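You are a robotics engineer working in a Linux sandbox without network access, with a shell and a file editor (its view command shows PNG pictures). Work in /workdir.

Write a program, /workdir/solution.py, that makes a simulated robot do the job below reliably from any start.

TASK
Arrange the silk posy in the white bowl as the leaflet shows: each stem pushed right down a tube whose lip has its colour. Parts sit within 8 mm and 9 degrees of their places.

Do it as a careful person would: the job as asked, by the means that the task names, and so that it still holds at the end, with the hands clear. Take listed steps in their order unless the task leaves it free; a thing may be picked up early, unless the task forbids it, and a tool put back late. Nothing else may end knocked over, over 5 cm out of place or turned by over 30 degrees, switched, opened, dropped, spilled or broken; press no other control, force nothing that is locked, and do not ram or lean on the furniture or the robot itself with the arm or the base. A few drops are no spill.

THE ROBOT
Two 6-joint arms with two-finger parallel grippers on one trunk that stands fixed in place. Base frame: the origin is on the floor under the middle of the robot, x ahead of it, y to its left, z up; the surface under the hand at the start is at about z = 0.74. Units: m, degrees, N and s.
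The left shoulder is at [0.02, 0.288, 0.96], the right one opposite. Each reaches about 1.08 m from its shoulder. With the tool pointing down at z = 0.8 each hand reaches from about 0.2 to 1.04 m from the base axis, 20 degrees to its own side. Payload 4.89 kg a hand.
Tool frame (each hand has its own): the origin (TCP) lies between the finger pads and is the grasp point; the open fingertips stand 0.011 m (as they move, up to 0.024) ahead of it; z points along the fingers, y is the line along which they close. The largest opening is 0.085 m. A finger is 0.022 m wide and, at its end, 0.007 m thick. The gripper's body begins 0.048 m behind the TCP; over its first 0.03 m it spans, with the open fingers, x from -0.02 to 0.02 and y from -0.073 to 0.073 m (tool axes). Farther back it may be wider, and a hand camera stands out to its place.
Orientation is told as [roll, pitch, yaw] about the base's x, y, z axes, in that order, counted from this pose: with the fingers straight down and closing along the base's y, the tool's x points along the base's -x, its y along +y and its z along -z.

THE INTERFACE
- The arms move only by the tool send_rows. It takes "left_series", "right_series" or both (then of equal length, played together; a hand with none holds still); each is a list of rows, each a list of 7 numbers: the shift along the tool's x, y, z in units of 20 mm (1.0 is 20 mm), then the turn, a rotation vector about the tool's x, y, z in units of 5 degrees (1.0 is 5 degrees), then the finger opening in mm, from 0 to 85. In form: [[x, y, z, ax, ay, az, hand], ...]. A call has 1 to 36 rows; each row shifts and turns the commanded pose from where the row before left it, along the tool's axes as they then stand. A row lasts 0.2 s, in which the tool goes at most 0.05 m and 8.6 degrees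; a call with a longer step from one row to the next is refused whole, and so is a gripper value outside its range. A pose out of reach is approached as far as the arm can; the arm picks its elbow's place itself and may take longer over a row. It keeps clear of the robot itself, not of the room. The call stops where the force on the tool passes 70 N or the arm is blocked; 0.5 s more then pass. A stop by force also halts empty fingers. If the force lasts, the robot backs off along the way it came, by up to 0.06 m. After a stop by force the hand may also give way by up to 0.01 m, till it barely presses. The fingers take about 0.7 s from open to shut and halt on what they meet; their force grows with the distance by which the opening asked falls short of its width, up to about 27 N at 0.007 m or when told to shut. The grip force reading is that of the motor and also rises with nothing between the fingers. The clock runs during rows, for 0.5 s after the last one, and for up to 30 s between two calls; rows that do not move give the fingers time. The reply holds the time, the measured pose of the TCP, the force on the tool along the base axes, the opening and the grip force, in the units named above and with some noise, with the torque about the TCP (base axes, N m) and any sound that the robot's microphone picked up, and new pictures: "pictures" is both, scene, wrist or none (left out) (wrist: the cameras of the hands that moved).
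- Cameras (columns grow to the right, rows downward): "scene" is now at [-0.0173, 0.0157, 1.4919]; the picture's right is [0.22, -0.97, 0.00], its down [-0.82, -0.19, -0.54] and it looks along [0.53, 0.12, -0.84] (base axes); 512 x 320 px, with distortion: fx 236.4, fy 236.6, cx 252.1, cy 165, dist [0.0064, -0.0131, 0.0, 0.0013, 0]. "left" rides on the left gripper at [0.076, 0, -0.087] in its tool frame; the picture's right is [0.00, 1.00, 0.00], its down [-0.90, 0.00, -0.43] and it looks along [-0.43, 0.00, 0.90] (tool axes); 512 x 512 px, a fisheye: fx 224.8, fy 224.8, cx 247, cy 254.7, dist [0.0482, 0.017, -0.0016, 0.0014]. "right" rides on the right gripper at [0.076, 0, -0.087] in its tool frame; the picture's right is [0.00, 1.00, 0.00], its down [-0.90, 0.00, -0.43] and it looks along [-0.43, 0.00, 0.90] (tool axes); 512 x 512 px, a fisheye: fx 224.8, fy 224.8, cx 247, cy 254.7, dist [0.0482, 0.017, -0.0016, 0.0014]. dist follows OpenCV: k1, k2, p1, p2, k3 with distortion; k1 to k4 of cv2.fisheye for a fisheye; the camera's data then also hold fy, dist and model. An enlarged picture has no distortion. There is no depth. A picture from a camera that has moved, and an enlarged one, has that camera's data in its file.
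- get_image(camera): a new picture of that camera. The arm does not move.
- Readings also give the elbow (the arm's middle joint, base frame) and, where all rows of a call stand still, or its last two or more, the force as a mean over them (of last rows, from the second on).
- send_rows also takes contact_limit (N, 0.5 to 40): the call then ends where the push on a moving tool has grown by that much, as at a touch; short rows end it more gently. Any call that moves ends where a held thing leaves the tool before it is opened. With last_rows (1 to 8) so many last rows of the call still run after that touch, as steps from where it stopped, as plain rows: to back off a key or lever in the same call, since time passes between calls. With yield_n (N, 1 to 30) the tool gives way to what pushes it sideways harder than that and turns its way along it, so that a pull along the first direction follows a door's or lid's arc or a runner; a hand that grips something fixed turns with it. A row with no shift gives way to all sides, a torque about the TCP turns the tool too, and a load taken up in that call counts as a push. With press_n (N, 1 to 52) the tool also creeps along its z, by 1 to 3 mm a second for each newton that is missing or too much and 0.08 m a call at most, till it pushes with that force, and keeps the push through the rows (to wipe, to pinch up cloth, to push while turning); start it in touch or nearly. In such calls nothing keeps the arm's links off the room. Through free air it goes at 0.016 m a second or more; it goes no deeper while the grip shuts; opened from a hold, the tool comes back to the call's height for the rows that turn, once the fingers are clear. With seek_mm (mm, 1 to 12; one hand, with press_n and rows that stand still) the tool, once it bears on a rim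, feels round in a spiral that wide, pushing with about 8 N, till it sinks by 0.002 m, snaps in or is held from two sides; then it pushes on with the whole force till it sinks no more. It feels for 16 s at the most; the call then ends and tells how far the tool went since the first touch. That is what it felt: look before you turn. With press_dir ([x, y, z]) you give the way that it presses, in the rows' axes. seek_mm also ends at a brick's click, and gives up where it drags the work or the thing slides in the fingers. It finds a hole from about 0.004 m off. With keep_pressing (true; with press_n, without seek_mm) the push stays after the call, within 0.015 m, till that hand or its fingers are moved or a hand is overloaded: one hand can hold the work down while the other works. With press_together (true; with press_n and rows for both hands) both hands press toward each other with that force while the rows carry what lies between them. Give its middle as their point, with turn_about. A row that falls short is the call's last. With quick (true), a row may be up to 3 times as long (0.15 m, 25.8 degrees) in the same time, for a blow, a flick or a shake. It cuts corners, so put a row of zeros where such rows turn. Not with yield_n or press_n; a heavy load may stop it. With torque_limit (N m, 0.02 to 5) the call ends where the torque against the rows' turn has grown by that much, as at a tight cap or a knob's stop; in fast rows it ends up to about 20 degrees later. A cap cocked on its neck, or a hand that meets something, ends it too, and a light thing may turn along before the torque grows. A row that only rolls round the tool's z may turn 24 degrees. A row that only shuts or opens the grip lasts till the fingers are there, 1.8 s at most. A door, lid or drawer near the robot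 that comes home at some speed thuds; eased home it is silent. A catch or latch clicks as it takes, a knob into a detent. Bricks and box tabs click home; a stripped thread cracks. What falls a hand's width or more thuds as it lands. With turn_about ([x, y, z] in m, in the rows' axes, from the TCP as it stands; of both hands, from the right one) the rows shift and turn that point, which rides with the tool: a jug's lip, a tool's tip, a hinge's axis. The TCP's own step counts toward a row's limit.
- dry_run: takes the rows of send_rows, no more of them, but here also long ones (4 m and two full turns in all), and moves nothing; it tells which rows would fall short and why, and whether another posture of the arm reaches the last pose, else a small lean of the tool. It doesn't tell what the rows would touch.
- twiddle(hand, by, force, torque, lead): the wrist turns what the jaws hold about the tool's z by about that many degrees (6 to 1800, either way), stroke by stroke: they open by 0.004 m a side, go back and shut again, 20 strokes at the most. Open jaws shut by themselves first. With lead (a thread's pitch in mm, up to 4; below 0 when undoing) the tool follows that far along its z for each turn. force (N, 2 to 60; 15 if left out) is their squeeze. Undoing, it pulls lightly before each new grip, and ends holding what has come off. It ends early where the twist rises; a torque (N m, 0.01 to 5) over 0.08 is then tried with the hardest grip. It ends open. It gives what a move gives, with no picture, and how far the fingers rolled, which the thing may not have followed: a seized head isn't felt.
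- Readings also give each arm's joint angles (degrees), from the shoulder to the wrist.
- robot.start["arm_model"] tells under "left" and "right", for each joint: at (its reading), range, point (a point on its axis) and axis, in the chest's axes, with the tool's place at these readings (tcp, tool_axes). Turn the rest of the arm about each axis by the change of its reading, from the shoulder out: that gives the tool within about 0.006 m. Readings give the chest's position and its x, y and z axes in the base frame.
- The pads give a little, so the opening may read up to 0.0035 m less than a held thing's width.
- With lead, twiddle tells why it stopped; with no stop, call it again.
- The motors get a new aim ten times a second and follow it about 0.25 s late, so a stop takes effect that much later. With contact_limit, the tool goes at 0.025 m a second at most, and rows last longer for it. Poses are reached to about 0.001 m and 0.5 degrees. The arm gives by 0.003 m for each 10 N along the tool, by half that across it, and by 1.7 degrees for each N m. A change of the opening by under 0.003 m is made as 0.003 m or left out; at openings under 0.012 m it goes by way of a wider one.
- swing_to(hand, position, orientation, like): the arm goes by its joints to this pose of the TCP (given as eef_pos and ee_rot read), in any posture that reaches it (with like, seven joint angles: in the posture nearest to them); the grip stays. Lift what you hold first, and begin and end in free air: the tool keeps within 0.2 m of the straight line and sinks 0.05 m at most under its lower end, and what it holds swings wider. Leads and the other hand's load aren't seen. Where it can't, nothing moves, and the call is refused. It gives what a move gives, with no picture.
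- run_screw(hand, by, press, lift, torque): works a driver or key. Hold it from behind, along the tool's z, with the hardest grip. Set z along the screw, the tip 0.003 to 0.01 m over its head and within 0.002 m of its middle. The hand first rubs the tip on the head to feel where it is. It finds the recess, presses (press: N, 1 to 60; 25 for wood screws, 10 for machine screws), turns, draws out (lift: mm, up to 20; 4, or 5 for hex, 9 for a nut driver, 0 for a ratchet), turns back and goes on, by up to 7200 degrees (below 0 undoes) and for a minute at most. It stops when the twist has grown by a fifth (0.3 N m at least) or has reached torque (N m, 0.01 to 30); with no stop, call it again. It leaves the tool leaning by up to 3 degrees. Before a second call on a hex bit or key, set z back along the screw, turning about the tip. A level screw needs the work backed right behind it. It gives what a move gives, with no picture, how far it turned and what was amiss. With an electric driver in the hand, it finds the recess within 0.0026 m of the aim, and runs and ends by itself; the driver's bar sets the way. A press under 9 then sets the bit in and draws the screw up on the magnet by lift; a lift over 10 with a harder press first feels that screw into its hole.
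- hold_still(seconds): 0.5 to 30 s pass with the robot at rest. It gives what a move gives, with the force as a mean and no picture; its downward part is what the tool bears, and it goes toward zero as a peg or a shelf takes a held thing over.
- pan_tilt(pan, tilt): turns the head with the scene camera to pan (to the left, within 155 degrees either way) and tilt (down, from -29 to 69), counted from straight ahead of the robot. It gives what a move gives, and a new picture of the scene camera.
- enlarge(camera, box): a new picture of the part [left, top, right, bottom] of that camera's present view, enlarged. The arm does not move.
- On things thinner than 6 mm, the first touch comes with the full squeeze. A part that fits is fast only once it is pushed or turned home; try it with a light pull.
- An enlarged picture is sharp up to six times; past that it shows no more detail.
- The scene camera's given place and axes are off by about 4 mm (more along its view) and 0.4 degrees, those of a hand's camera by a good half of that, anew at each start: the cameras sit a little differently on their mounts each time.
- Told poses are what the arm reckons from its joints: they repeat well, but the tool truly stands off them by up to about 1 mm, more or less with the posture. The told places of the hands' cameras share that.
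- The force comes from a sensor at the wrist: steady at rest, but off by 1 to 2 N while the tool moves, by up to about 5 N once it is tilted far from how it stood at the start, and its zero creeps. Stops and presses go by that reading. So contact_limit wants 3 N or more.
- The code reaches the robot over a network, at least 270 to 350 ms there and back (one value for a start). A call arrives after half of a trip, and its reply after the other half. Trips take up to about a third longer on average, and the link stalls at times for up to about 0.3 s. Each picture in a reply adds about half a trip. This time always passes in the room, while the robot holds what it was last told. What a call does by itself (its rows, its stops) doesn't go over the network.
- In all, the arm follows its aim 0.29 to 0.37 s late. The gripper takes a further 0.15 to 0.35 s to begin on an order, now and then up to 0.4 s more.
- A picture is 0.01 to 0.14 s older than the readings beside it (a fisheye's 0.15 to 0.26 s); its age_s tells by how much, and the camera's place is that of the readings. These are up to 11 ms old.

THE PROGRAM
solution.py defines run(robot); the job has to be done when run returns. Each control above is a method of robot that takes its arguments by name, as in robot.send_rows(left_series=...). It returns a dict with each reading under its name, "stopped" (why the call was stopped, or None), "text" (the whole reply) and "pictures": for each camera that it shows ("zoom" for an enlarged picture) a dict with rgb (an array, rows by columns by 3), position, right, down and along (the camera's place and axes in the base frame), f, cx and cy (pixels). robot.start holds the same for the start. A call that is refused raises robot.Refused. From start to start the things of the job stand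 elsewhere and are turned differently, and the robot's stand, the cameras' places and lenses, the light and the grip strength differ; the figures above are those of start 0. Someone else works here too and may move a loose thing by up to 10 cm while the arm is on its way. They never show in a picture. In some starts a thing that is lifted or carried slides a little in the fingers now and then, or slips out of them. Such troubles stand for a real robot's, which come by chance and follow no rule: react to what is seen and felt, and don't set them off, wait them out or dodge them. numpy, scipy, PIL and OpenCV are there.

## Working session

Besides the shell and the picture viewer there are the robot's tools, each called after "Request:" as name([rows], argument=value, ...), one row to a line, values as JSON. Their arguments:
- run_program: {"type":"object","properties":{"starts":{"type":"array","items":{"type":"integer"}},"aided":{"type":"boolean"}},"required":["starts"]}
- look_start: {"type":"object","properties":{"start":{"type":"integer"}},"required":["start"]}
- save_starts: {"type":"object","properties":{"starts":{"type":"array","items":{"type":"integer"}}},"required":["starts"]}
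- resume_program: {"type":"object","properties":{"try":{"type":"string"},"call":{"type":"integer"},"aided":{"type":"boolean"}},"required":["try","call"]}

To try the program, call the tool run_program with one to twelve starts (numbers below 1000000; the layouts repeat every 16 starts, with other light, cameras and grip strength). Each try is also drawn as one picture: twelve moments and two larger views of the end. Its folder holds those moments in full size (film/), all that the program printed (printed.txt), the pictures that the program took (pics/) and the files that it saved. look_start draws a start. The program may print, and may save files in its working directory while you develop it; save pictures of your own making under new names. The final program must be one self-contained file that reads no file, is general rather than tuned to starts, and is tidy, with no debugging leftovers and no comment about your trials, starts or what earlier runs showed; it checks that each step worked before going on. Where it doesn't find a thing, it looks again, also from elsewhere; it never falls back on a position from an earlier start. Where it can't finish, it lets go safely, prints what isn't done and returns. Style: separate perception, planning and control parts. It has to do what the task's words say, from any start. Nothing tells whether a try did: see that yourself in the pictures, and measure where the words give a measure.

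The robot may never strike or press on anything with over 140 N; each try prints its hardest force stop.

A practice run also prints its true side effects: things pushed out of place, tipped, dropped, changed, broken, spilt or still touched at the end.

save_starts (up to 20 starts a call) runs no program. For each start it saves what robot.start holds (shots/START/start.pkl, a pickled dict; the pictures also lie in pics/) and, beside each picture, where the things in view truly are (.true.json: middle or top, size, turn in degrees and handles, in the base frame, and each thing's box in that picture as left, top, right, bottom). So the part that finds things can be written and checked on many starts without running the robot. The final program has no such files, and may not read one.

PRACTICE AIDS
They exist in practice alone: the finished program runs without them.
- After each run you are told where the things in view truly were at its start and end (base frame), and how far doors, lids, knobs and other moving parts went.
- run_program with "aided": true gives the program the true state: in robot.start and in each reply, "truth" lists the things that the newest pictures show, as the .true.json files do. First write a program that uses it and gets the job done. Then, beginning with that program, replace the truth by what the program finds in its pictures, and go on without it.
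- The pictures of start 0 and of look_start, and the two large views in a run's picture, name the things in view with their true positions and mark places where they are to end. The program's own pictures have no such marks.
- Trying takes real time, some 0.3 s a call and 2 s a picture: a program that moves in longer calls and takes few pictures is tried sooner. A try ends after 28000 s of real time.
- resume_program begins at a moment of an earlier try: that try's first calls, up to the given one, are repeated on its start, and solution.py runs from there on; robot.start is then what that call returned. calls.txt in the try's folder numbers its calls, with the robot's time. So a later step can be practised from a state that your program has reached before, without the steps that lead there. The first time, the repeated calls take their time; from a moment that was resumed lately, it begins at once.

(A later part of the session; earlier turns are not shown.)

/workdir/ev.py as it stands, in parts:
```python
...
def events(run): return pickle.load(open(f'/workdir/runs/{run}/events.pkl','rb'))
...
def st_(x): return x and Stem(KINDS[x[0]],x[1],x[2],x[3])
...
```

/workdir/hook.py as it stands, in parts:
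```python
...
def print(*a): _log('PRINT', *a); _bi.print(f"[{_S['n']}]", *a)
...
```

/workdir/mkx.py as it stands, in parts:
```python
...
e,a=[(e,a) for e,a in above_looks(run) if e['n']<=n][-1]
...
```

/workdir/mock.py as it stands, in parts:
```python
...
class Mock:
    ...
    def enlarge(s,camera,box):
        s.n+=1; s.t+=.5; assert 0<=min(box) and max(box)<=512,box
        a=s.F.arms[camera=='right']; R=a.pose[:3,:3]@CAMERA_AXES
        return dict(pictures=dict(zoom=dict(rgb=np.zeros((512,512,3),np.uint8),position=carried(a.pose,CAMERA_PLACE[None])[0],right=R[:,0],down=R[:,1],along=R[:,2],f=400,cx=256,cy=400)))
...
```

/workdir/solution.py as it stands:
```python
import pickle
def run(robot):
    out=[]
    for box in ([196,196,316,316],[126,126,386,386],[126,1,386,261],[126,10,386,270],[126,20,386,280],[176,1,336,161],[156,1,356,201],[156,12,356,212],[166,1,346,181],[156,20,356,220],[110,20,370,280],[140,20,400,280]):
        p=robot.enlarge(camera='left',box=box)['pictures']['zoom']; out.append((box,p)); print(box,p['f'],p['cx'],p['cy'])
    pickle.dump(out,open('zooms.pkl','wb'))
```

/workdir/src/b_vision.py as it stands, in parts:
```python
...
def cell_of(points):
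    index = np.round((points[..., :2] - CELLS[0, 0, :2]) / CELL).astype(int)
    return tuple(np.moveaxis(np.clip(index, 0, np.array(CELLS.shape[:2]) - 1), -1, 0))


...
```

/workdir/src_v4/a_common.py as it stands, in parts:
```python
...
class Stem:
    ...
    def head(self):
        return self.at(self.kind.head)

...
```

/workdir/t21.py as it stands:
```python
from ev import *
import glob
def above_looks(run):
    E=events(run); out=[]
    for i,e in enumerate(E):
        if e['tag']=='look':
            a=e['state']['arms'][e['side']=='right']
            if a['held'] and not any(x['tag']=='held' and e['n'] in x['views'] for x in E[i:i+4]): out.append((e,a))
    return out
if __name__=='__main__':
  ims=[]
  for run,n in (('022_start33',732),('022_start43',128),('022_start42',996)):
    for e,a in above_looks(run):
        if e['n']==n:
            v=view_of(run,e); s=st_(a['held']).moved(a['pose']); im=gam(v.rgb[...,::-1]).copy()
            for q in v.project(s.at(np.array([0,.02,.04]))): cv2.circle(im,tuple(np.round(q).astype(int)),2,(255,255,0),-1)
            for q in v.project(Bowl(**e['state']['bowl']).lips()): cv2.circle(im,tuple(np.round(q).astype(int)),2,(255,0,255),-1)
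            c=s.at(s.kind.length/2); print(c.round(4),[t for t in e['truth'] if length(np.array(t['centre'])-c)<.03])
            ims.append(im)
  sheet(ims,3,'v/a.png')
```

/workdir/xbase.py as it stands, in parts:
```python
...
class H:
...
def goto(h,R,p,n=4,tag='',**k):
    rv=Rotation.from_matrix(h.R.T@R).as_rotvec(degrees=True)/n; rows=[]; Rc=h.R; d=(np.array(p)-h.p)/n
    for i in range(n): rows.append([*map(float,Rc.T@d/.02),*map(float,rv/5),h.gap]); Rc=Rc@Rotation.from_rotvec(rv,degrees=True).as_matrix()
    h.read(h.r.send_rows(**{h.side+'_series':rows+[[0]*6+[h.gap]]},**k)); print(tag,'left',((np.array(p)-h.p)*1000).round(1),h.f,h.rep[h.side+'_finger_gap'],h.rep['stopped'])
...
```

```bash
cd /workdir; export OMP_NUM_THREADS=1; cat mkx.py xbase.py; python3 - <<'E'
from ev import *
E=events('022_start28'); e=[e for e in E if e['tag']=='stock'][0]; print(e['n'],e['state']['blocks'],[(k,t.round(3)) for k,t,a,s in e['state']['loose'] if t[1]>.2]); print([a['pose'][:3,3].round(3) for a in e['state']['arms']])
E
```

```text
from t21 import *
import re
run,n=sys.argv[1],int(sys.argv[2]); body=open(sys.argv[3]).read()
E=events(run)
e,a=[(e,a) for e,a in above_looks(run) if e['n']<=n][-1]
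tube=[int(re.search(r'\((\d+),',l).group(1)) for l in open(f'runs/{run}/dev.txt') if 'INSERT' in l and '(' in l and int(l[1:5])<=n][-1]
b=Bowl(**[x for x in E if x['n']>e['n']][0]['state']['bowl']); lip,ax=b.tube(tube)
open('solution.py','w').write(open('xbase.py').read()+f"\nSIDE={e['side']!r}; TIP=np.array({st_(a['held']).tip.tolist()}); LIP=np.array({lip.tolist()}); AX=np.array({ax.tolist()})\n"+body)
print(e['n'],e['side'],tube,lip)
import numpy as np, cv2
from scipy.spatial.transform import Rotation
class H:
    def __init__(s,robot,side,gap): s.r=robot; s.side=side; s.gap=gap; s.read(robot.start)
    def read(s,r):
        s.rep=r; s.R=Rotation.from_euler('xyz',r[s.side+'_ee_rot'],degrees=True).as_matrix()@np.diag([-1,1,-1.]); s.p=np.array(r[s.side+'_eef_pos']); s.f=np.array(r[s.side+'_contact_force'])
    def go(s,d,n=1,tag='',still=1,**k):
        p0=s.p; row=[*map(float,s.R.T@np.array(d)/n/.02),0,0,0,s.gap]
        s.read(s.r.send_rows(**{s.side+'_series':[row]*n+[[0]*6+[s.gap]]*still},**k)); t=s.rep['text']
        extra=t[t.find('head pan'):].split('truth')[0].split(']',1)[-1].strip().replace('\n',' ')[:260]
        print(tag,'moved',((s.p-p0)*1000).round(1),'F',s.f,s.rep[s.side+'_finger_gap'],extra)
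    def truth(s,name,near):
        r=s.r.get_image(camera=s.side); t=min([t for t in r['truth'] if t['name']==name],key=lambda t:np.linalg.norm(np.array(t['centre'][:2])-near)); print('  ',t['centre'],t['yaw'],t.get('tilt'))
def goto(h,R,p,n=4,tag='',**k):
    rv=Rotation.from_matrix(h.R.T@R).as_rotvec(degrees=True)/n; rows=[]; Rc=h.R; d=(np.array(p)-h.p)/n
    for i in range(n): rows.append([*map(float,Rc.T@d/.02),*map(float,rv/5),h.gap]); Rc=Rc@Rotation.from_rotvec(rv,degrees=True).as_matrix()
    h.read(h.r.send_rows(**{h.side+'_series':rows+[[0]*6+[h.gap]]},**k)); print(tag,'left',((np.array(p)-h.p)*1000).round(1),h.f,h.rep[h.side+'_finger_gap'],h.rep['stopped'])
def unit(v): v=np.array(v,float); return v/np.linalg.norm(v)
43 [{'x': np.float64(0.46282745841617423), 'y': np.float64(-0.12242385309386565), 'yaw': np.float64(-0.11337985139939258)}, {'x': np.float64(0.4625632613061984), 'y': np.float64(0.46830931036234613), 'yaw': np.float64(-0.23109278945918982)}] [(0, array([0.698, 0.389, 0.742])), (0, array([0.47 , 0.374, 0.744])), (1, array([0.462, 0.545, 0.748])), (1, array([0.391, 0.392, 0.748])), (2, array([0.474, 0.313, 0.742])), (2, array([0.572, 0.536, 0.742])), (3, array([0.338, 0.369, 0.744])), (3, array([0.44 , 0.59 , 0.743])), (4, array([0.495, 0.285, 0.744]))]
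[array([0.553, 0.073, 0.916]), array([ 0.42 , -0.5  ,  1.081])]
```

```bash
cd /workdir; cat xbase.py > solution.py; cat >> solution.py <<'E'
def run(robot):
    h=H(robot,'left',30); goto(h,h.R,h.p+[0,0,.12],6,'up')
    z=np.array([0,0,-1.]); x=np.array([0,1.,0]); R=np.array([x,np.cross(z,x),z]).T
    goto(h,R,[.34,.48,1.0],30,'over')
    for d in (16,13,11.5,10,8.5,7.5,6):
        p=np.array([.3716-d/1000-.015,.48,.812]); goto(h,R,p,6,''); goto(h,R,p,1,'')
        goto(h,R,p-[0,0,.043],20,f'd {d}',contact_limit=3); print('   fingertip below block top',round((.7745-(h.p[2]-.0235))*1000,1))
        if d in (16,6): robot.enlarge(camera='left',box=[126,126,386,386])
        goto(h,R,p,4,'')
E
```

```text
(no output)
```

Request:
resume_program(try="022_start28", call=43, aided=true)

```text
start 28: the program ran to its end; ended at 164 s after 32 calls; force stops 0; side effects: none; picture: runs/031_start28/film.png
truly, at the start (base frame, m): posy bowl middle [0.551, 0.076, 0.779], turned -90.0 degrees; leaf sprig middle [0.414, 0.365, 0.754], turned 9.0 degrees; leaf sprig middle [0.38, 0.076, 0.75], turned -135.0 degrees; leaf sprig middle [0.64, 0.384, 0.75], turned -92.0 degrees; leaf sprig middle [0.349, -0.127, 0.75], turned 162.0 degrees; lavender stem middle [0.391, 0.394, 0.808], turned -90.0 degrees; lavender stem middle [0.392, -0.195, 0.808], turned 0.0 degrees; lavender stem middle [0.463, 0.544, 0.808], turned 90.0 degrees; lavender stem middle [0.462, -0.047, 0.808], turned 180.0 degrees; cream rose middle [0.572, 0.597, 0.752], turned -180.0 degrees; cream rose middle [0.584, -0.308, 0.752], turned -116.0 degrees; cream rose middle [0.449, 0.26, 0.751], turned -23.0 degrees; cream rose middle [0.595, -0.172, 0.751], turned -169.0 degrees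; pink rose middle [0.397, 0.646, 0.752], turned -142.0 degrees; pink rose middle [0.324, -0.28, 0.752], turned -164.0 degrees; pink rose middle [0.377, 0.31, 0.751], turned 40.0 degrees
truly, at the end (base frame, m): posy bowl middle [0.551, 0.076, 0.779], turned -90.0 degrees; leaf sprig middle [0.414, 0.365, 0.754], turned 9.0 degrees; leaf sprig middle [0.38, 0.076, 0.75], turned -135.0 degrees; leaf sprig middle [0.64, 0.384, 0.75], turned -92.0 degrees; leaf sprig middle [0.349, -0.127, 0.75], turned 162.0 degrees; lavender stem middle [0.39, 0.394, 0.808], turned -90.0 degrees; lavender stem middle [0.392, -0.195, 0.808], turned 0.0 degrees; lavender stem middle [0.462, 0.544, 0.808], turned 90.0 degrees; lavender stem middle [0.462, -0.047, 0.808], turned 180.0 degrees; cream rose middle [0.572, 0.597, 0.752], turned -180.0 degrees; cream rose middle [0.584, -0.308, 0.752], turned -116.0 degrees; cream rose middle [0.449, 0.26, 0.751], turned -23.0 degrees; cream rose middle [0.595, -0.172, 0.751], turned -169.0 degrees; pink rose middle [0.397, 0.646, 0.752], turned -142.0 degrees; pink rose middle [0.324, -0.28, 0.752], turned -164.0 degrees; pink rose middle [0.377, 0.31, 0.751], turned 40.0 degrees
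up left [ 0.3  0.3 -0.4] [ 0.9 -0.6 -0.4] 0.0304 None
over left [0.7 1.2 1. ] [-0.3 -0.7 -0.2] 0.0304 None
 left [-0.   1.   0.3] [ 0.1 -0.5  0.3] 0.0304 None
 left [-0.5 -0.5  0.2] [-0.3 -0.1 -0.3] 0.0304 None
d 16 left [-0.5 -0.5 -0.7] [0.5 0.3 0.4] 0.0304 None
   fingertip below block top 28.3
 left [ 0.3 -0.4 -0.3] [ 0.1  0.  -0.5] 0.0304 None
 left [-1.1  0.6  0.7] [-0.6  0.  -0.2] 0.0304 None
 left [ 0.6 -0.2 -0.6] [-0.2 -0.3 -0.2] 0.0304 None
d 13 left [ 0.8 -0.2  0. ] [0.  0.2 0.4] 0.0304 None
   fingertip below block top 29.0
 left [ 0.6 -0.1  0.2] [-0.2 -0.2 -0.7] 0.0304 None
 left [-0.4 -0.8  0.2] [-0.3  0.3 -0.2] 0.0304 None
 left [0.5 0.4 0. ] [-0.4  0.3  0. ] 0.0304 None
d 11.5 left [ 0.2  0.5 -1.2] [-0.6 -0.1  0.4] 0.0304 None
   fingertip below block top 27.8
 left [ 0.1 -0.4  0.5] [-0.3 -0.1 -0.1] 0.0304 None
 left [0.3 0.5 0.4] [-0.6 -0.2 -0.2] 0.0304 None
 left [-0.7  0.1 -0.7] [-0.3  0.   0.1] 0.0304 None
d 10 left [ -1.8  -0.1 -22.7] [-0.1  0.2  0.3] 0.0304 stopped in row 12 (left hand): the force on the tool changed by as much as was asked; the commanded pose now lies on the row's line, as far along as the tool got
   fingertip below block top 6.3
 left [1.1 0.  0. ] [ 0.   0.  -0.2] 0.0304 None
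 left [ 0.8 -0.5  0.1] [-0.5  0.3 -0.3] 0.0304 None
 left [-0.3  0.3  0.2] [-0.4  0.6 -0.2] 0.0304 None
d 8.5 left [ -0.1   0.5 -22.5] [ 0.  -0.6  1.3] 0.0304 stopped in row 12 (left hand): the force on the tool changed by as much as was asked; the commanded pose now lies on the row's line, as far along as the tool got
   fingertip below block top 6.5
 left [-0.1 -0.5 -0.3] [-0.1  0.1 -0.6] 0.0304 None
 left [ 0.7  0.7 -0.1] [-0.1  0.5 -0.3] 0.0304 None
 left [-0.2 -0.6 -0.2] [ 0.  -0.2 -0.5] 0.0304 None
d 7.5 left [ -0.4  -0.8 -22.6] [-0.5  0.3  0.5] 0.0304 stopped in row 12 (left hand): the force on the tool changed by as much as was asked; the commanded pose now lies on the row's line, as far along as the tool got
   fingertip below block top 6.4
 left [-0.2  0.2  0.1] [ 0.1  0.  -0.4] 0.0304 None
 left [0.2 0.1 0. ] [ 0.   0.2 -0.3] 0.0304 None
 left [0.3 0.2 0. ] [ 0.   0.1 -0.4] 0.0304 None
d 6 left [ -0.6   0.2 -22.7] [0.  0.1 0.5] 0.0304 stopped in row 12 (left hand): the force on the tool changed by as much as was asked; the commanded pose now lies on the row's line, as far along as the tool got
   fingertip below block top 6.3
 left [0.2 0.4 0.3] [ 0.3  0.  -0.5] 0.0304 None
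```

```bash
cd /workdir; export OMP_NUM_THREADS=1; python3 - <<'E'
from ev import *
import glob
for run in ('022_start33','016_start17','013_start15','018_start31'):
    try: E=events(run)
    except Exception as e: print(run,'no events'); continue
    s=[e for e in E if e['tag']=='stock'][0]; ins=CELL*ndimage.distance_transform_edt(s['table'])
    print(run,[(KINDS[x[0]].name[:4],st_(x).head.round(3).tolist(),st_(x).tip.round(3).tolist(),int(1000*ins[cell_of(st_(x).head)]),int(1000*ins[cell_of(st_(x).tip)])) for x in s['state']['loose'] if ins[cell_of(st_(x).head)]<.05])
    c=CELLS[s['table']]; print('   table',c.min(0),c.max(0))
E
grep -n -E "cream" runs/022_start33/dev.txt | cut -c1-190 | head -30
```

```text
022_start33 [('leaf', [0.34, 0.471, 0.756], [0.358, 0.378, 0.745], 44, 64), ('leaf', [0.319, 0.094, 0.758], [0.406, 0.128, 0.742], 24, 112), ('crea', [0.303, -0.201, 0.756], [0.337, -0.096, 0.743], 8, 40), ('crea', [0.295, 0.543, 0.757], [0.391, 0.598, 0.744], 0, 96), ('pink', [0.604, -0.405, 0.76], [0.6, -0.275, 0.742], 24, 152)]
   table [ 0.3   -0.424  0.74 ] [0.824 0.772 0.74 ]
016_start17 [('leaf', [0.344, 0.471, 0.766], [0.36, 0.38, 0.745], 48, 64), ('leaf', [0.319, 0.096, 0.757], [0.407, 0.129, 0.742], 24, 112), ('crea', [0.297, 0.545, 0.759], [0.392, 0.6, 0.742], 0, 96), ('crea', [0.302, -0.2, 0.752], [0.336, -0.095, 0.742], 8, 40), ('pink', [0.604, -0.404, 0.758], [0.6, -0.274, 0.742], 24, 152)]
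   table [ 0.3   -0.424  0.74 ] [0.824 0.772 0.74 ]
013_start15 no events
018_start31 [('leaf', [0.292, 0.143, 0.767], [0.379, 0.113, 0.743], 0, 84), ('crea', [0.316, -0.035, 0.767], [0.359, -0.134, 0.742], 20, 64), ('crea', [0.317, 0.433, 0.763], [0.332, 0.541, 0.742], 20, 36)]
   table [ 0.3   -0.424  0.74 ] [0.82  0.772 0.74 ]
150:[ 372  854.5]   stem cream rose [ 0.358 -0.027  0.763] score 0.86 dtip [0.7, 0.1, 0.0] dhead [-1.0, -0.6, -5.5] z [2.3, 17.7] truth-me [-0.4, 1.4, 0.0] along -1.3
152:[ 377  869.8] GRIP right cream rose [ 0.357 -0.028  0.758] pl 60.9 sl 82.0 side 0.0 at [-0.9, 0.0, 18.4] score 0.74 gap 0.02 cost 0.8 tilt 0
159:[ 388  898.2] GRIP left cream rose [ 0.519 -0.123  0.91 ] pl 109.2 sl 28.0 side 0.0 at [0.8, 0.0, 11.6] score 0.85 gap 0.062 cost 0.0 tilt 46
171:[ 414  954.9]   stem cream rose [0.296 0.542 0.759] score 0.88 dtip [1.8, 1.0, -0.9] dhead [1.4, 1.5, -1.7] z [2.3, 17.2] truth-me [-0.2, 1.1, -0.7] along -0.5
173:[ 417  963.4] GRIP left cream rose [0.298 0.544 0.757] pl 60.9 sl 82.0 side -0.0 at [-0.9, -0.0, 18.4] score 0.71 gap 0.02 cost 2.5 tilt 0
180:[ 429  996.7] GRIP right cream rose [0.52  0.358 0.971] pl 109.2 sl 28.0 side 0.0 at [0.8, -0.0, 11.6] score 0.78 gap 0.062 cost 0.0 tilt 33
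192:[ 457 1058.3]   stem cream rose [0.595 0.31  0.761] score 0.83 dtip [-1.0, 0.3, -0.3] dhead [-0.6, -0.1, -1.4] z [2.5, 19.6] truth-me [0.7, 1.0, -0.1] along 1.0
194:[ 460 1065.4] GRIP left cream rose [0.594 0.31  0.76 ] pl 71.2 sl 82.0 side 0.0 at [-1.2, -0.0, 20.3] score 0.69 gap 0.014 cost 4.2 tilt 30
201:[ 471 1092.2] GRIP right cream rose [0.521 0.36  0.97 ] pl 109.2 sl 28.0 side 0.0 at [0.8, 0.0, 11.6] score 0.77 gap 0.062 cost 0.0 tilt 47
213:[ 491 1136.4] PRINT Looking again: no cream rose is to be had.
216:[ 517 1178.0] PRINT Looking again: no cream rose is to be had.
219:[ 543 1223.2] PRINT Looking again: no cream rose is to be had.
222:[ 569 1269.2] PRINT Looking again: no cream rose is to be had.
225:[ 595 1315.2] PRINT Looking again: no cream rose is to be had.
228:[ 621 1361.8] PRINT Looking again: no cream rose is to be had.
231:[ 647 1407.7] PRINT Looking again: no cream rose is to be had.
234:[ 673 1453.5] PRINT Looking again: no cream rose is to be had.
```

```bash
cd /workdir && wc -l src/*.py && cat src/a_common.py
```

```text
  253 src/a_common.py
  522 src/b_vision.py
  576 src/c_planning.py
  470 src/d_control.py
 1821 total
"""Arranges the silk posy in the white bowl, in the order of the leaflet.

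Perception finds the bowl, the blocks, the leaflet and the stems in pictures of
the two hand cameras. Planning chooses grips, a hand-over and paths that keep
clear of all these. Control moves the arms and checks every step.

Lengths are in metres and angles in degrees, in the robot's base frame.
"""
from contextlib import contextmanager, suppress
from dataclasses import dataclass, field, replace
from functools import cache
from itertools import cycle, product

import cv2
import numpy as np
from scipy import ndimage
from scipy.optimize import least_squares
from scipy.spatial.transform import Rotation

# =============================================================================
# Geometry, and the shapes of the things
# =============================================================================

X, Y, UP = np.eye(3)
TABLE = 0.74
RANDOM = np.random.default_rng(0)


def length(v):
    return np.linalg.norm(v, axis=-1)


def dot(a, b):
    return np.sum(a * b, axis=-1)


def unit(v):
    v = np.asarray(v, float)
    return v / np.maximum(length(v), 1e-9)[..., None]


def heading(degrees):
    """The level unit vector at that bearing."""
    a = np.radians(degrees)
    return np.stack([np.cos(a), np.sin(a), np.zeros_like(a)], -1)


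def turn(axis, degrees):
    return Rotation.from_rotvec(unit(axis) * np.radians(degrees)).as_matrix()


def frame(z, x):
    """The rotation with the given z axis whose x axis is nearest to x."""
    z = unit(z)
    y = unit(np.cross(z, x))
    return np.stack(np.broadcast_arrays(np.cross(y, z), y, z), -1)


def angle_between(a, b):
    return np.degrees(np.arccos(np.clip(dot(unit(a), unit(b)), -1, 1)))


def grid(*ranges):
    """All combinations of the given values, along the last axis."""
    return np.stack(np.meshgrid(*ranges, indexing="ij"), -1)


def pose(axes, place):
    """A pose is a 4 by 4 matrix. Most functions here also take whole stacks of them."""
    result = np.zeros(np.broadcast_shapes(np.shape(axes)[:-2], np.shape(place)[:-1]) + (4, 4))
    result[..., :3, :3], result[..., :3, 3], result[..., 3, 3] = axes, place, 1
    return result


def carried(poses, points):
    """Points that are given in the poses' own axes, in the base frame."""
    return points @ np.swapaxes(poses[..., :3, :3], -1, -2) + poses[..., None, :3, 3]


def within(poses, points):
    """Points of the base frame, in the poses' own axes."""
    return (points - poses[..., None, :3, 3]) @ poses[..., :3, :3]


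def shifted(poses, shift):
    return pose(poses[..., :3, :3], poses[..., :3, 3] + shift)


def backed(poses, distance):
    """The tool's poses drawn back along its fingers."""
    return shifted(poses, -distance * poses[..., :3, 2])


def tilt(poses):
    return angle_between(poses[..., :3, 2], -UP)


def box_distance(points, low, high):
    outside = np.maximum(low - points, points - high)
    return length(np.maximum(outside, 0)) + np.minimum(outside.max(-1), 0)


def hand_boxes(gap):
    """The lowest and highest corners of boxes round the hand's parts, in the tool's axes."""
    h = gap * 500
    finger = np.array([[[-11, h, 18.5], [11, h + 7, 24.5]],
                       [[-11, h, -12.5], [11, h + 12.5, 18.5]],
                       [[-15, h - 1, -31], [15, h + 30, -11.5]]])
    body = [[[-22, -h - 45, -48], [22, h + 45, -31]],
            [[-24, -73, -95], [24, 73, -48]],
            [[-42, -42, -135], [42, 42, -90]],
            [[30, -20, -125], [100, 20, -75]],
            [[-61, -21, -126], [-28, 21, -75]]]
    return np.concatenate([finger, np.sort(finger * [1, -1, 1], 1), body]) / 1000


@dataclass(frozen=True)
class Kind:
    """A kind of stem. Places along it count from the tip of its stick."""
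    name: str
    count: int
    length: float
    bare: float      # length of the bare stick
    head: float      # place of the middle of the head
    width: float     # of the head
    colour: str      # of the head
    lip: str         # colour of the lips of its tubes
    ring: tuple      # those lips in the bowl: radius, height, outward lean, bearing
    slant: float     # between the stem and the fingers that put it in

    @property
    def span(self):
        """The length of the head."""
        return self.length - self.bare


LEAF = Kind("leaf sprig", 4, 0.122, 0.063, 0.095, 0.036, "green", "lime", (0.062, 0.8118, 36, 0), 64)
LAVENDER = Kind("lavender stem", 4, 0.119, 0.068, 0.095, 0.015, "purple", "purple", (0.0714, 0.8117, 36, 45), 38)
CREAM = Kind("cream rose", 4, 0.125, 0.083, 0.111, 0.040, "cream", "cream", (0.0447, 0.8154, 24, 45), 28)
PINK = Kind("pink rose", 4, 0.145, 0.103, 0.131, 0.040, "pink", "pink", (0.026, 0.8169, 15.5, 0), 20)
RED = Kind("red rose", 1, 0.162, 0.118, 0.147, 0.044, "red", "red", (0.0, 0.8179, 0, 0), 12)
KINDS = (LEAF, LAVENDER, CREAM, PINK, RED)  # in the order of the leaflet
TUBES = [(kind, 90 * i) for kind in KINDS for i in range(kind.count)]

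STICK_RADIUS = 0.0023
TUBE_DEPTH = 0.030
LIP_RADIUS, LIP_HEIGHT = 0.0076, 0.0045
BOWL_RADIUS, BOWL_RIM = 0.081, 0.791
BLOCK_HALF, BLOCK_TOP, HOLE_BOTTOM = 0.091, 0.7745, 0.748
LEAFLET_WIDTH, LEAFLET_TOP = 0.427, 1.005
LEAFLET_FACE = unit([-0.866, 0, 0.5])  # the normal of its slanted front, in its own axes


@dataclass(eq=False)
class Stem:
    kind: Kind
    tip: np.ndarray
    axis: np.ndarray  # from the tip to the head
    score: float = 1.0

    def at(self, place):
        return self.tip + np.multiply.outer(place, self.axis)

    @property
    def head(self):
        return self.at(self.kind.head)

    @property
    def ends(self):
        return self.at(np.array([0, self.kind.length]))

    @property
    def is_upright(self):
        return self.axis[2] > 0.9

    def moved(self, by):
        """The stem after the motion that a pose stands for."""
        return replace(self, tip=carried(by, self.tip[None])[0], axis=by[:3, :3] @ self.axis)

    def spheres(self):
        """Centres and radii of spheres that fill the stem's shape."""
        kind = self.kind
        if kind is LEAF:
            head = [(0.070, 0.007), (0.082, 0.014), (0.095, 0.018), (0.106, 0.017)]
        elif kind is LAVENDER:
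            head = [(place, 0.0078) for place in np.linspace(0.077, 0.112, 6)]
        else:
            head = [(kind.bare + 0.004, 0.004), (kind.bare + 0.011, 0.008), (kind.head - 0.002, kind.width / 2)]
        places, radii = np.array([(place, STICK_RADIUS) for place in np.arange(0.002, kind.bare, 0.004)] + head).T
        return self.at(places), radii


def spheres_of(stems):
    parts = [stem.spheres() for stem in stems] + [(np.zeros((0, 3)), np.zeros(0))]
    return tuple(np.concatenate(part) for part in zip(*parts))


@dataclass
class Placed:
    """Where a thing stands on the table, and how it is turned."""
    x: float
    y: float
    yaw: float

    @property
    def centre(self):
        return np.array([self.x, self.y, TABLE])

    def local(self, points):
        return (points - self.centre) @ turn(UP, self.yaw)


class Bowl(Placed):
    def tube(self, index):
        """The middle of the top of a tube's lip, and the tube's upward axis."""
        kind, step = TUBES[index]
        radius, height, lean, bearing = kind.ring
        out, lean = heading(self.yaw + bearing + step), np.radians(lean)
        return self.centre + out * radius + UP * (height - TABLE), out * np.sin(lean) + UP * np.cos(lean)

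    def lips(self):
        return np.array([top - axis * LIP_HEIGHT / 2 for top, axis in map(self.tube, range(len(TUBES)))])

    def seated(self, index):
        """The stem as it stands when it is right down that tube."""
        lip, axis = self.tube(index)
        return Stem(TUBES[index][0], lip - axis * TUBE_DEPTH, axis)


@dataclass
class Scene:
    """All that is known about the table."""
    bowl: Bowl = None
    leaflet: Placed = None  # the middle of its lower front edge
    blocks: list = field(default_factory=list)
    loose: list = field(default_factory=list)  # stems that are not yet in the bowl
    filled: set = field(default_factory=set)   # tubes that hold their stem
    table: np.ndarray = None                   # the cells of the table top
    clutter: np.ndarray = None                 # places where other things stand on it
    given_up: set = field(default_factory=set)  # kinds whose tubes cannot all be filled

    def posy(self, tubes=()):
        """The stems in the bowl, once those tubes are filled as well."""
        return [self.bowl.seated(index) for index in sorted(self.filled.union(tubes))]

    def is_at_block(self, point, margin):
        return any(np.abs(block.local(point)[:2]).max() < BLOCK_HALF + margin for block in self.blocks)

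    def free_tubes(self, kind):
        return [index for index, tube in enumerate(TUBES) if tube[0] is kind and index not in self.filled]

    def next_kind(self):
        return next((kind for kind in KINDS if self.free_tubes(kind) and kind not in self.given_up), None)
```

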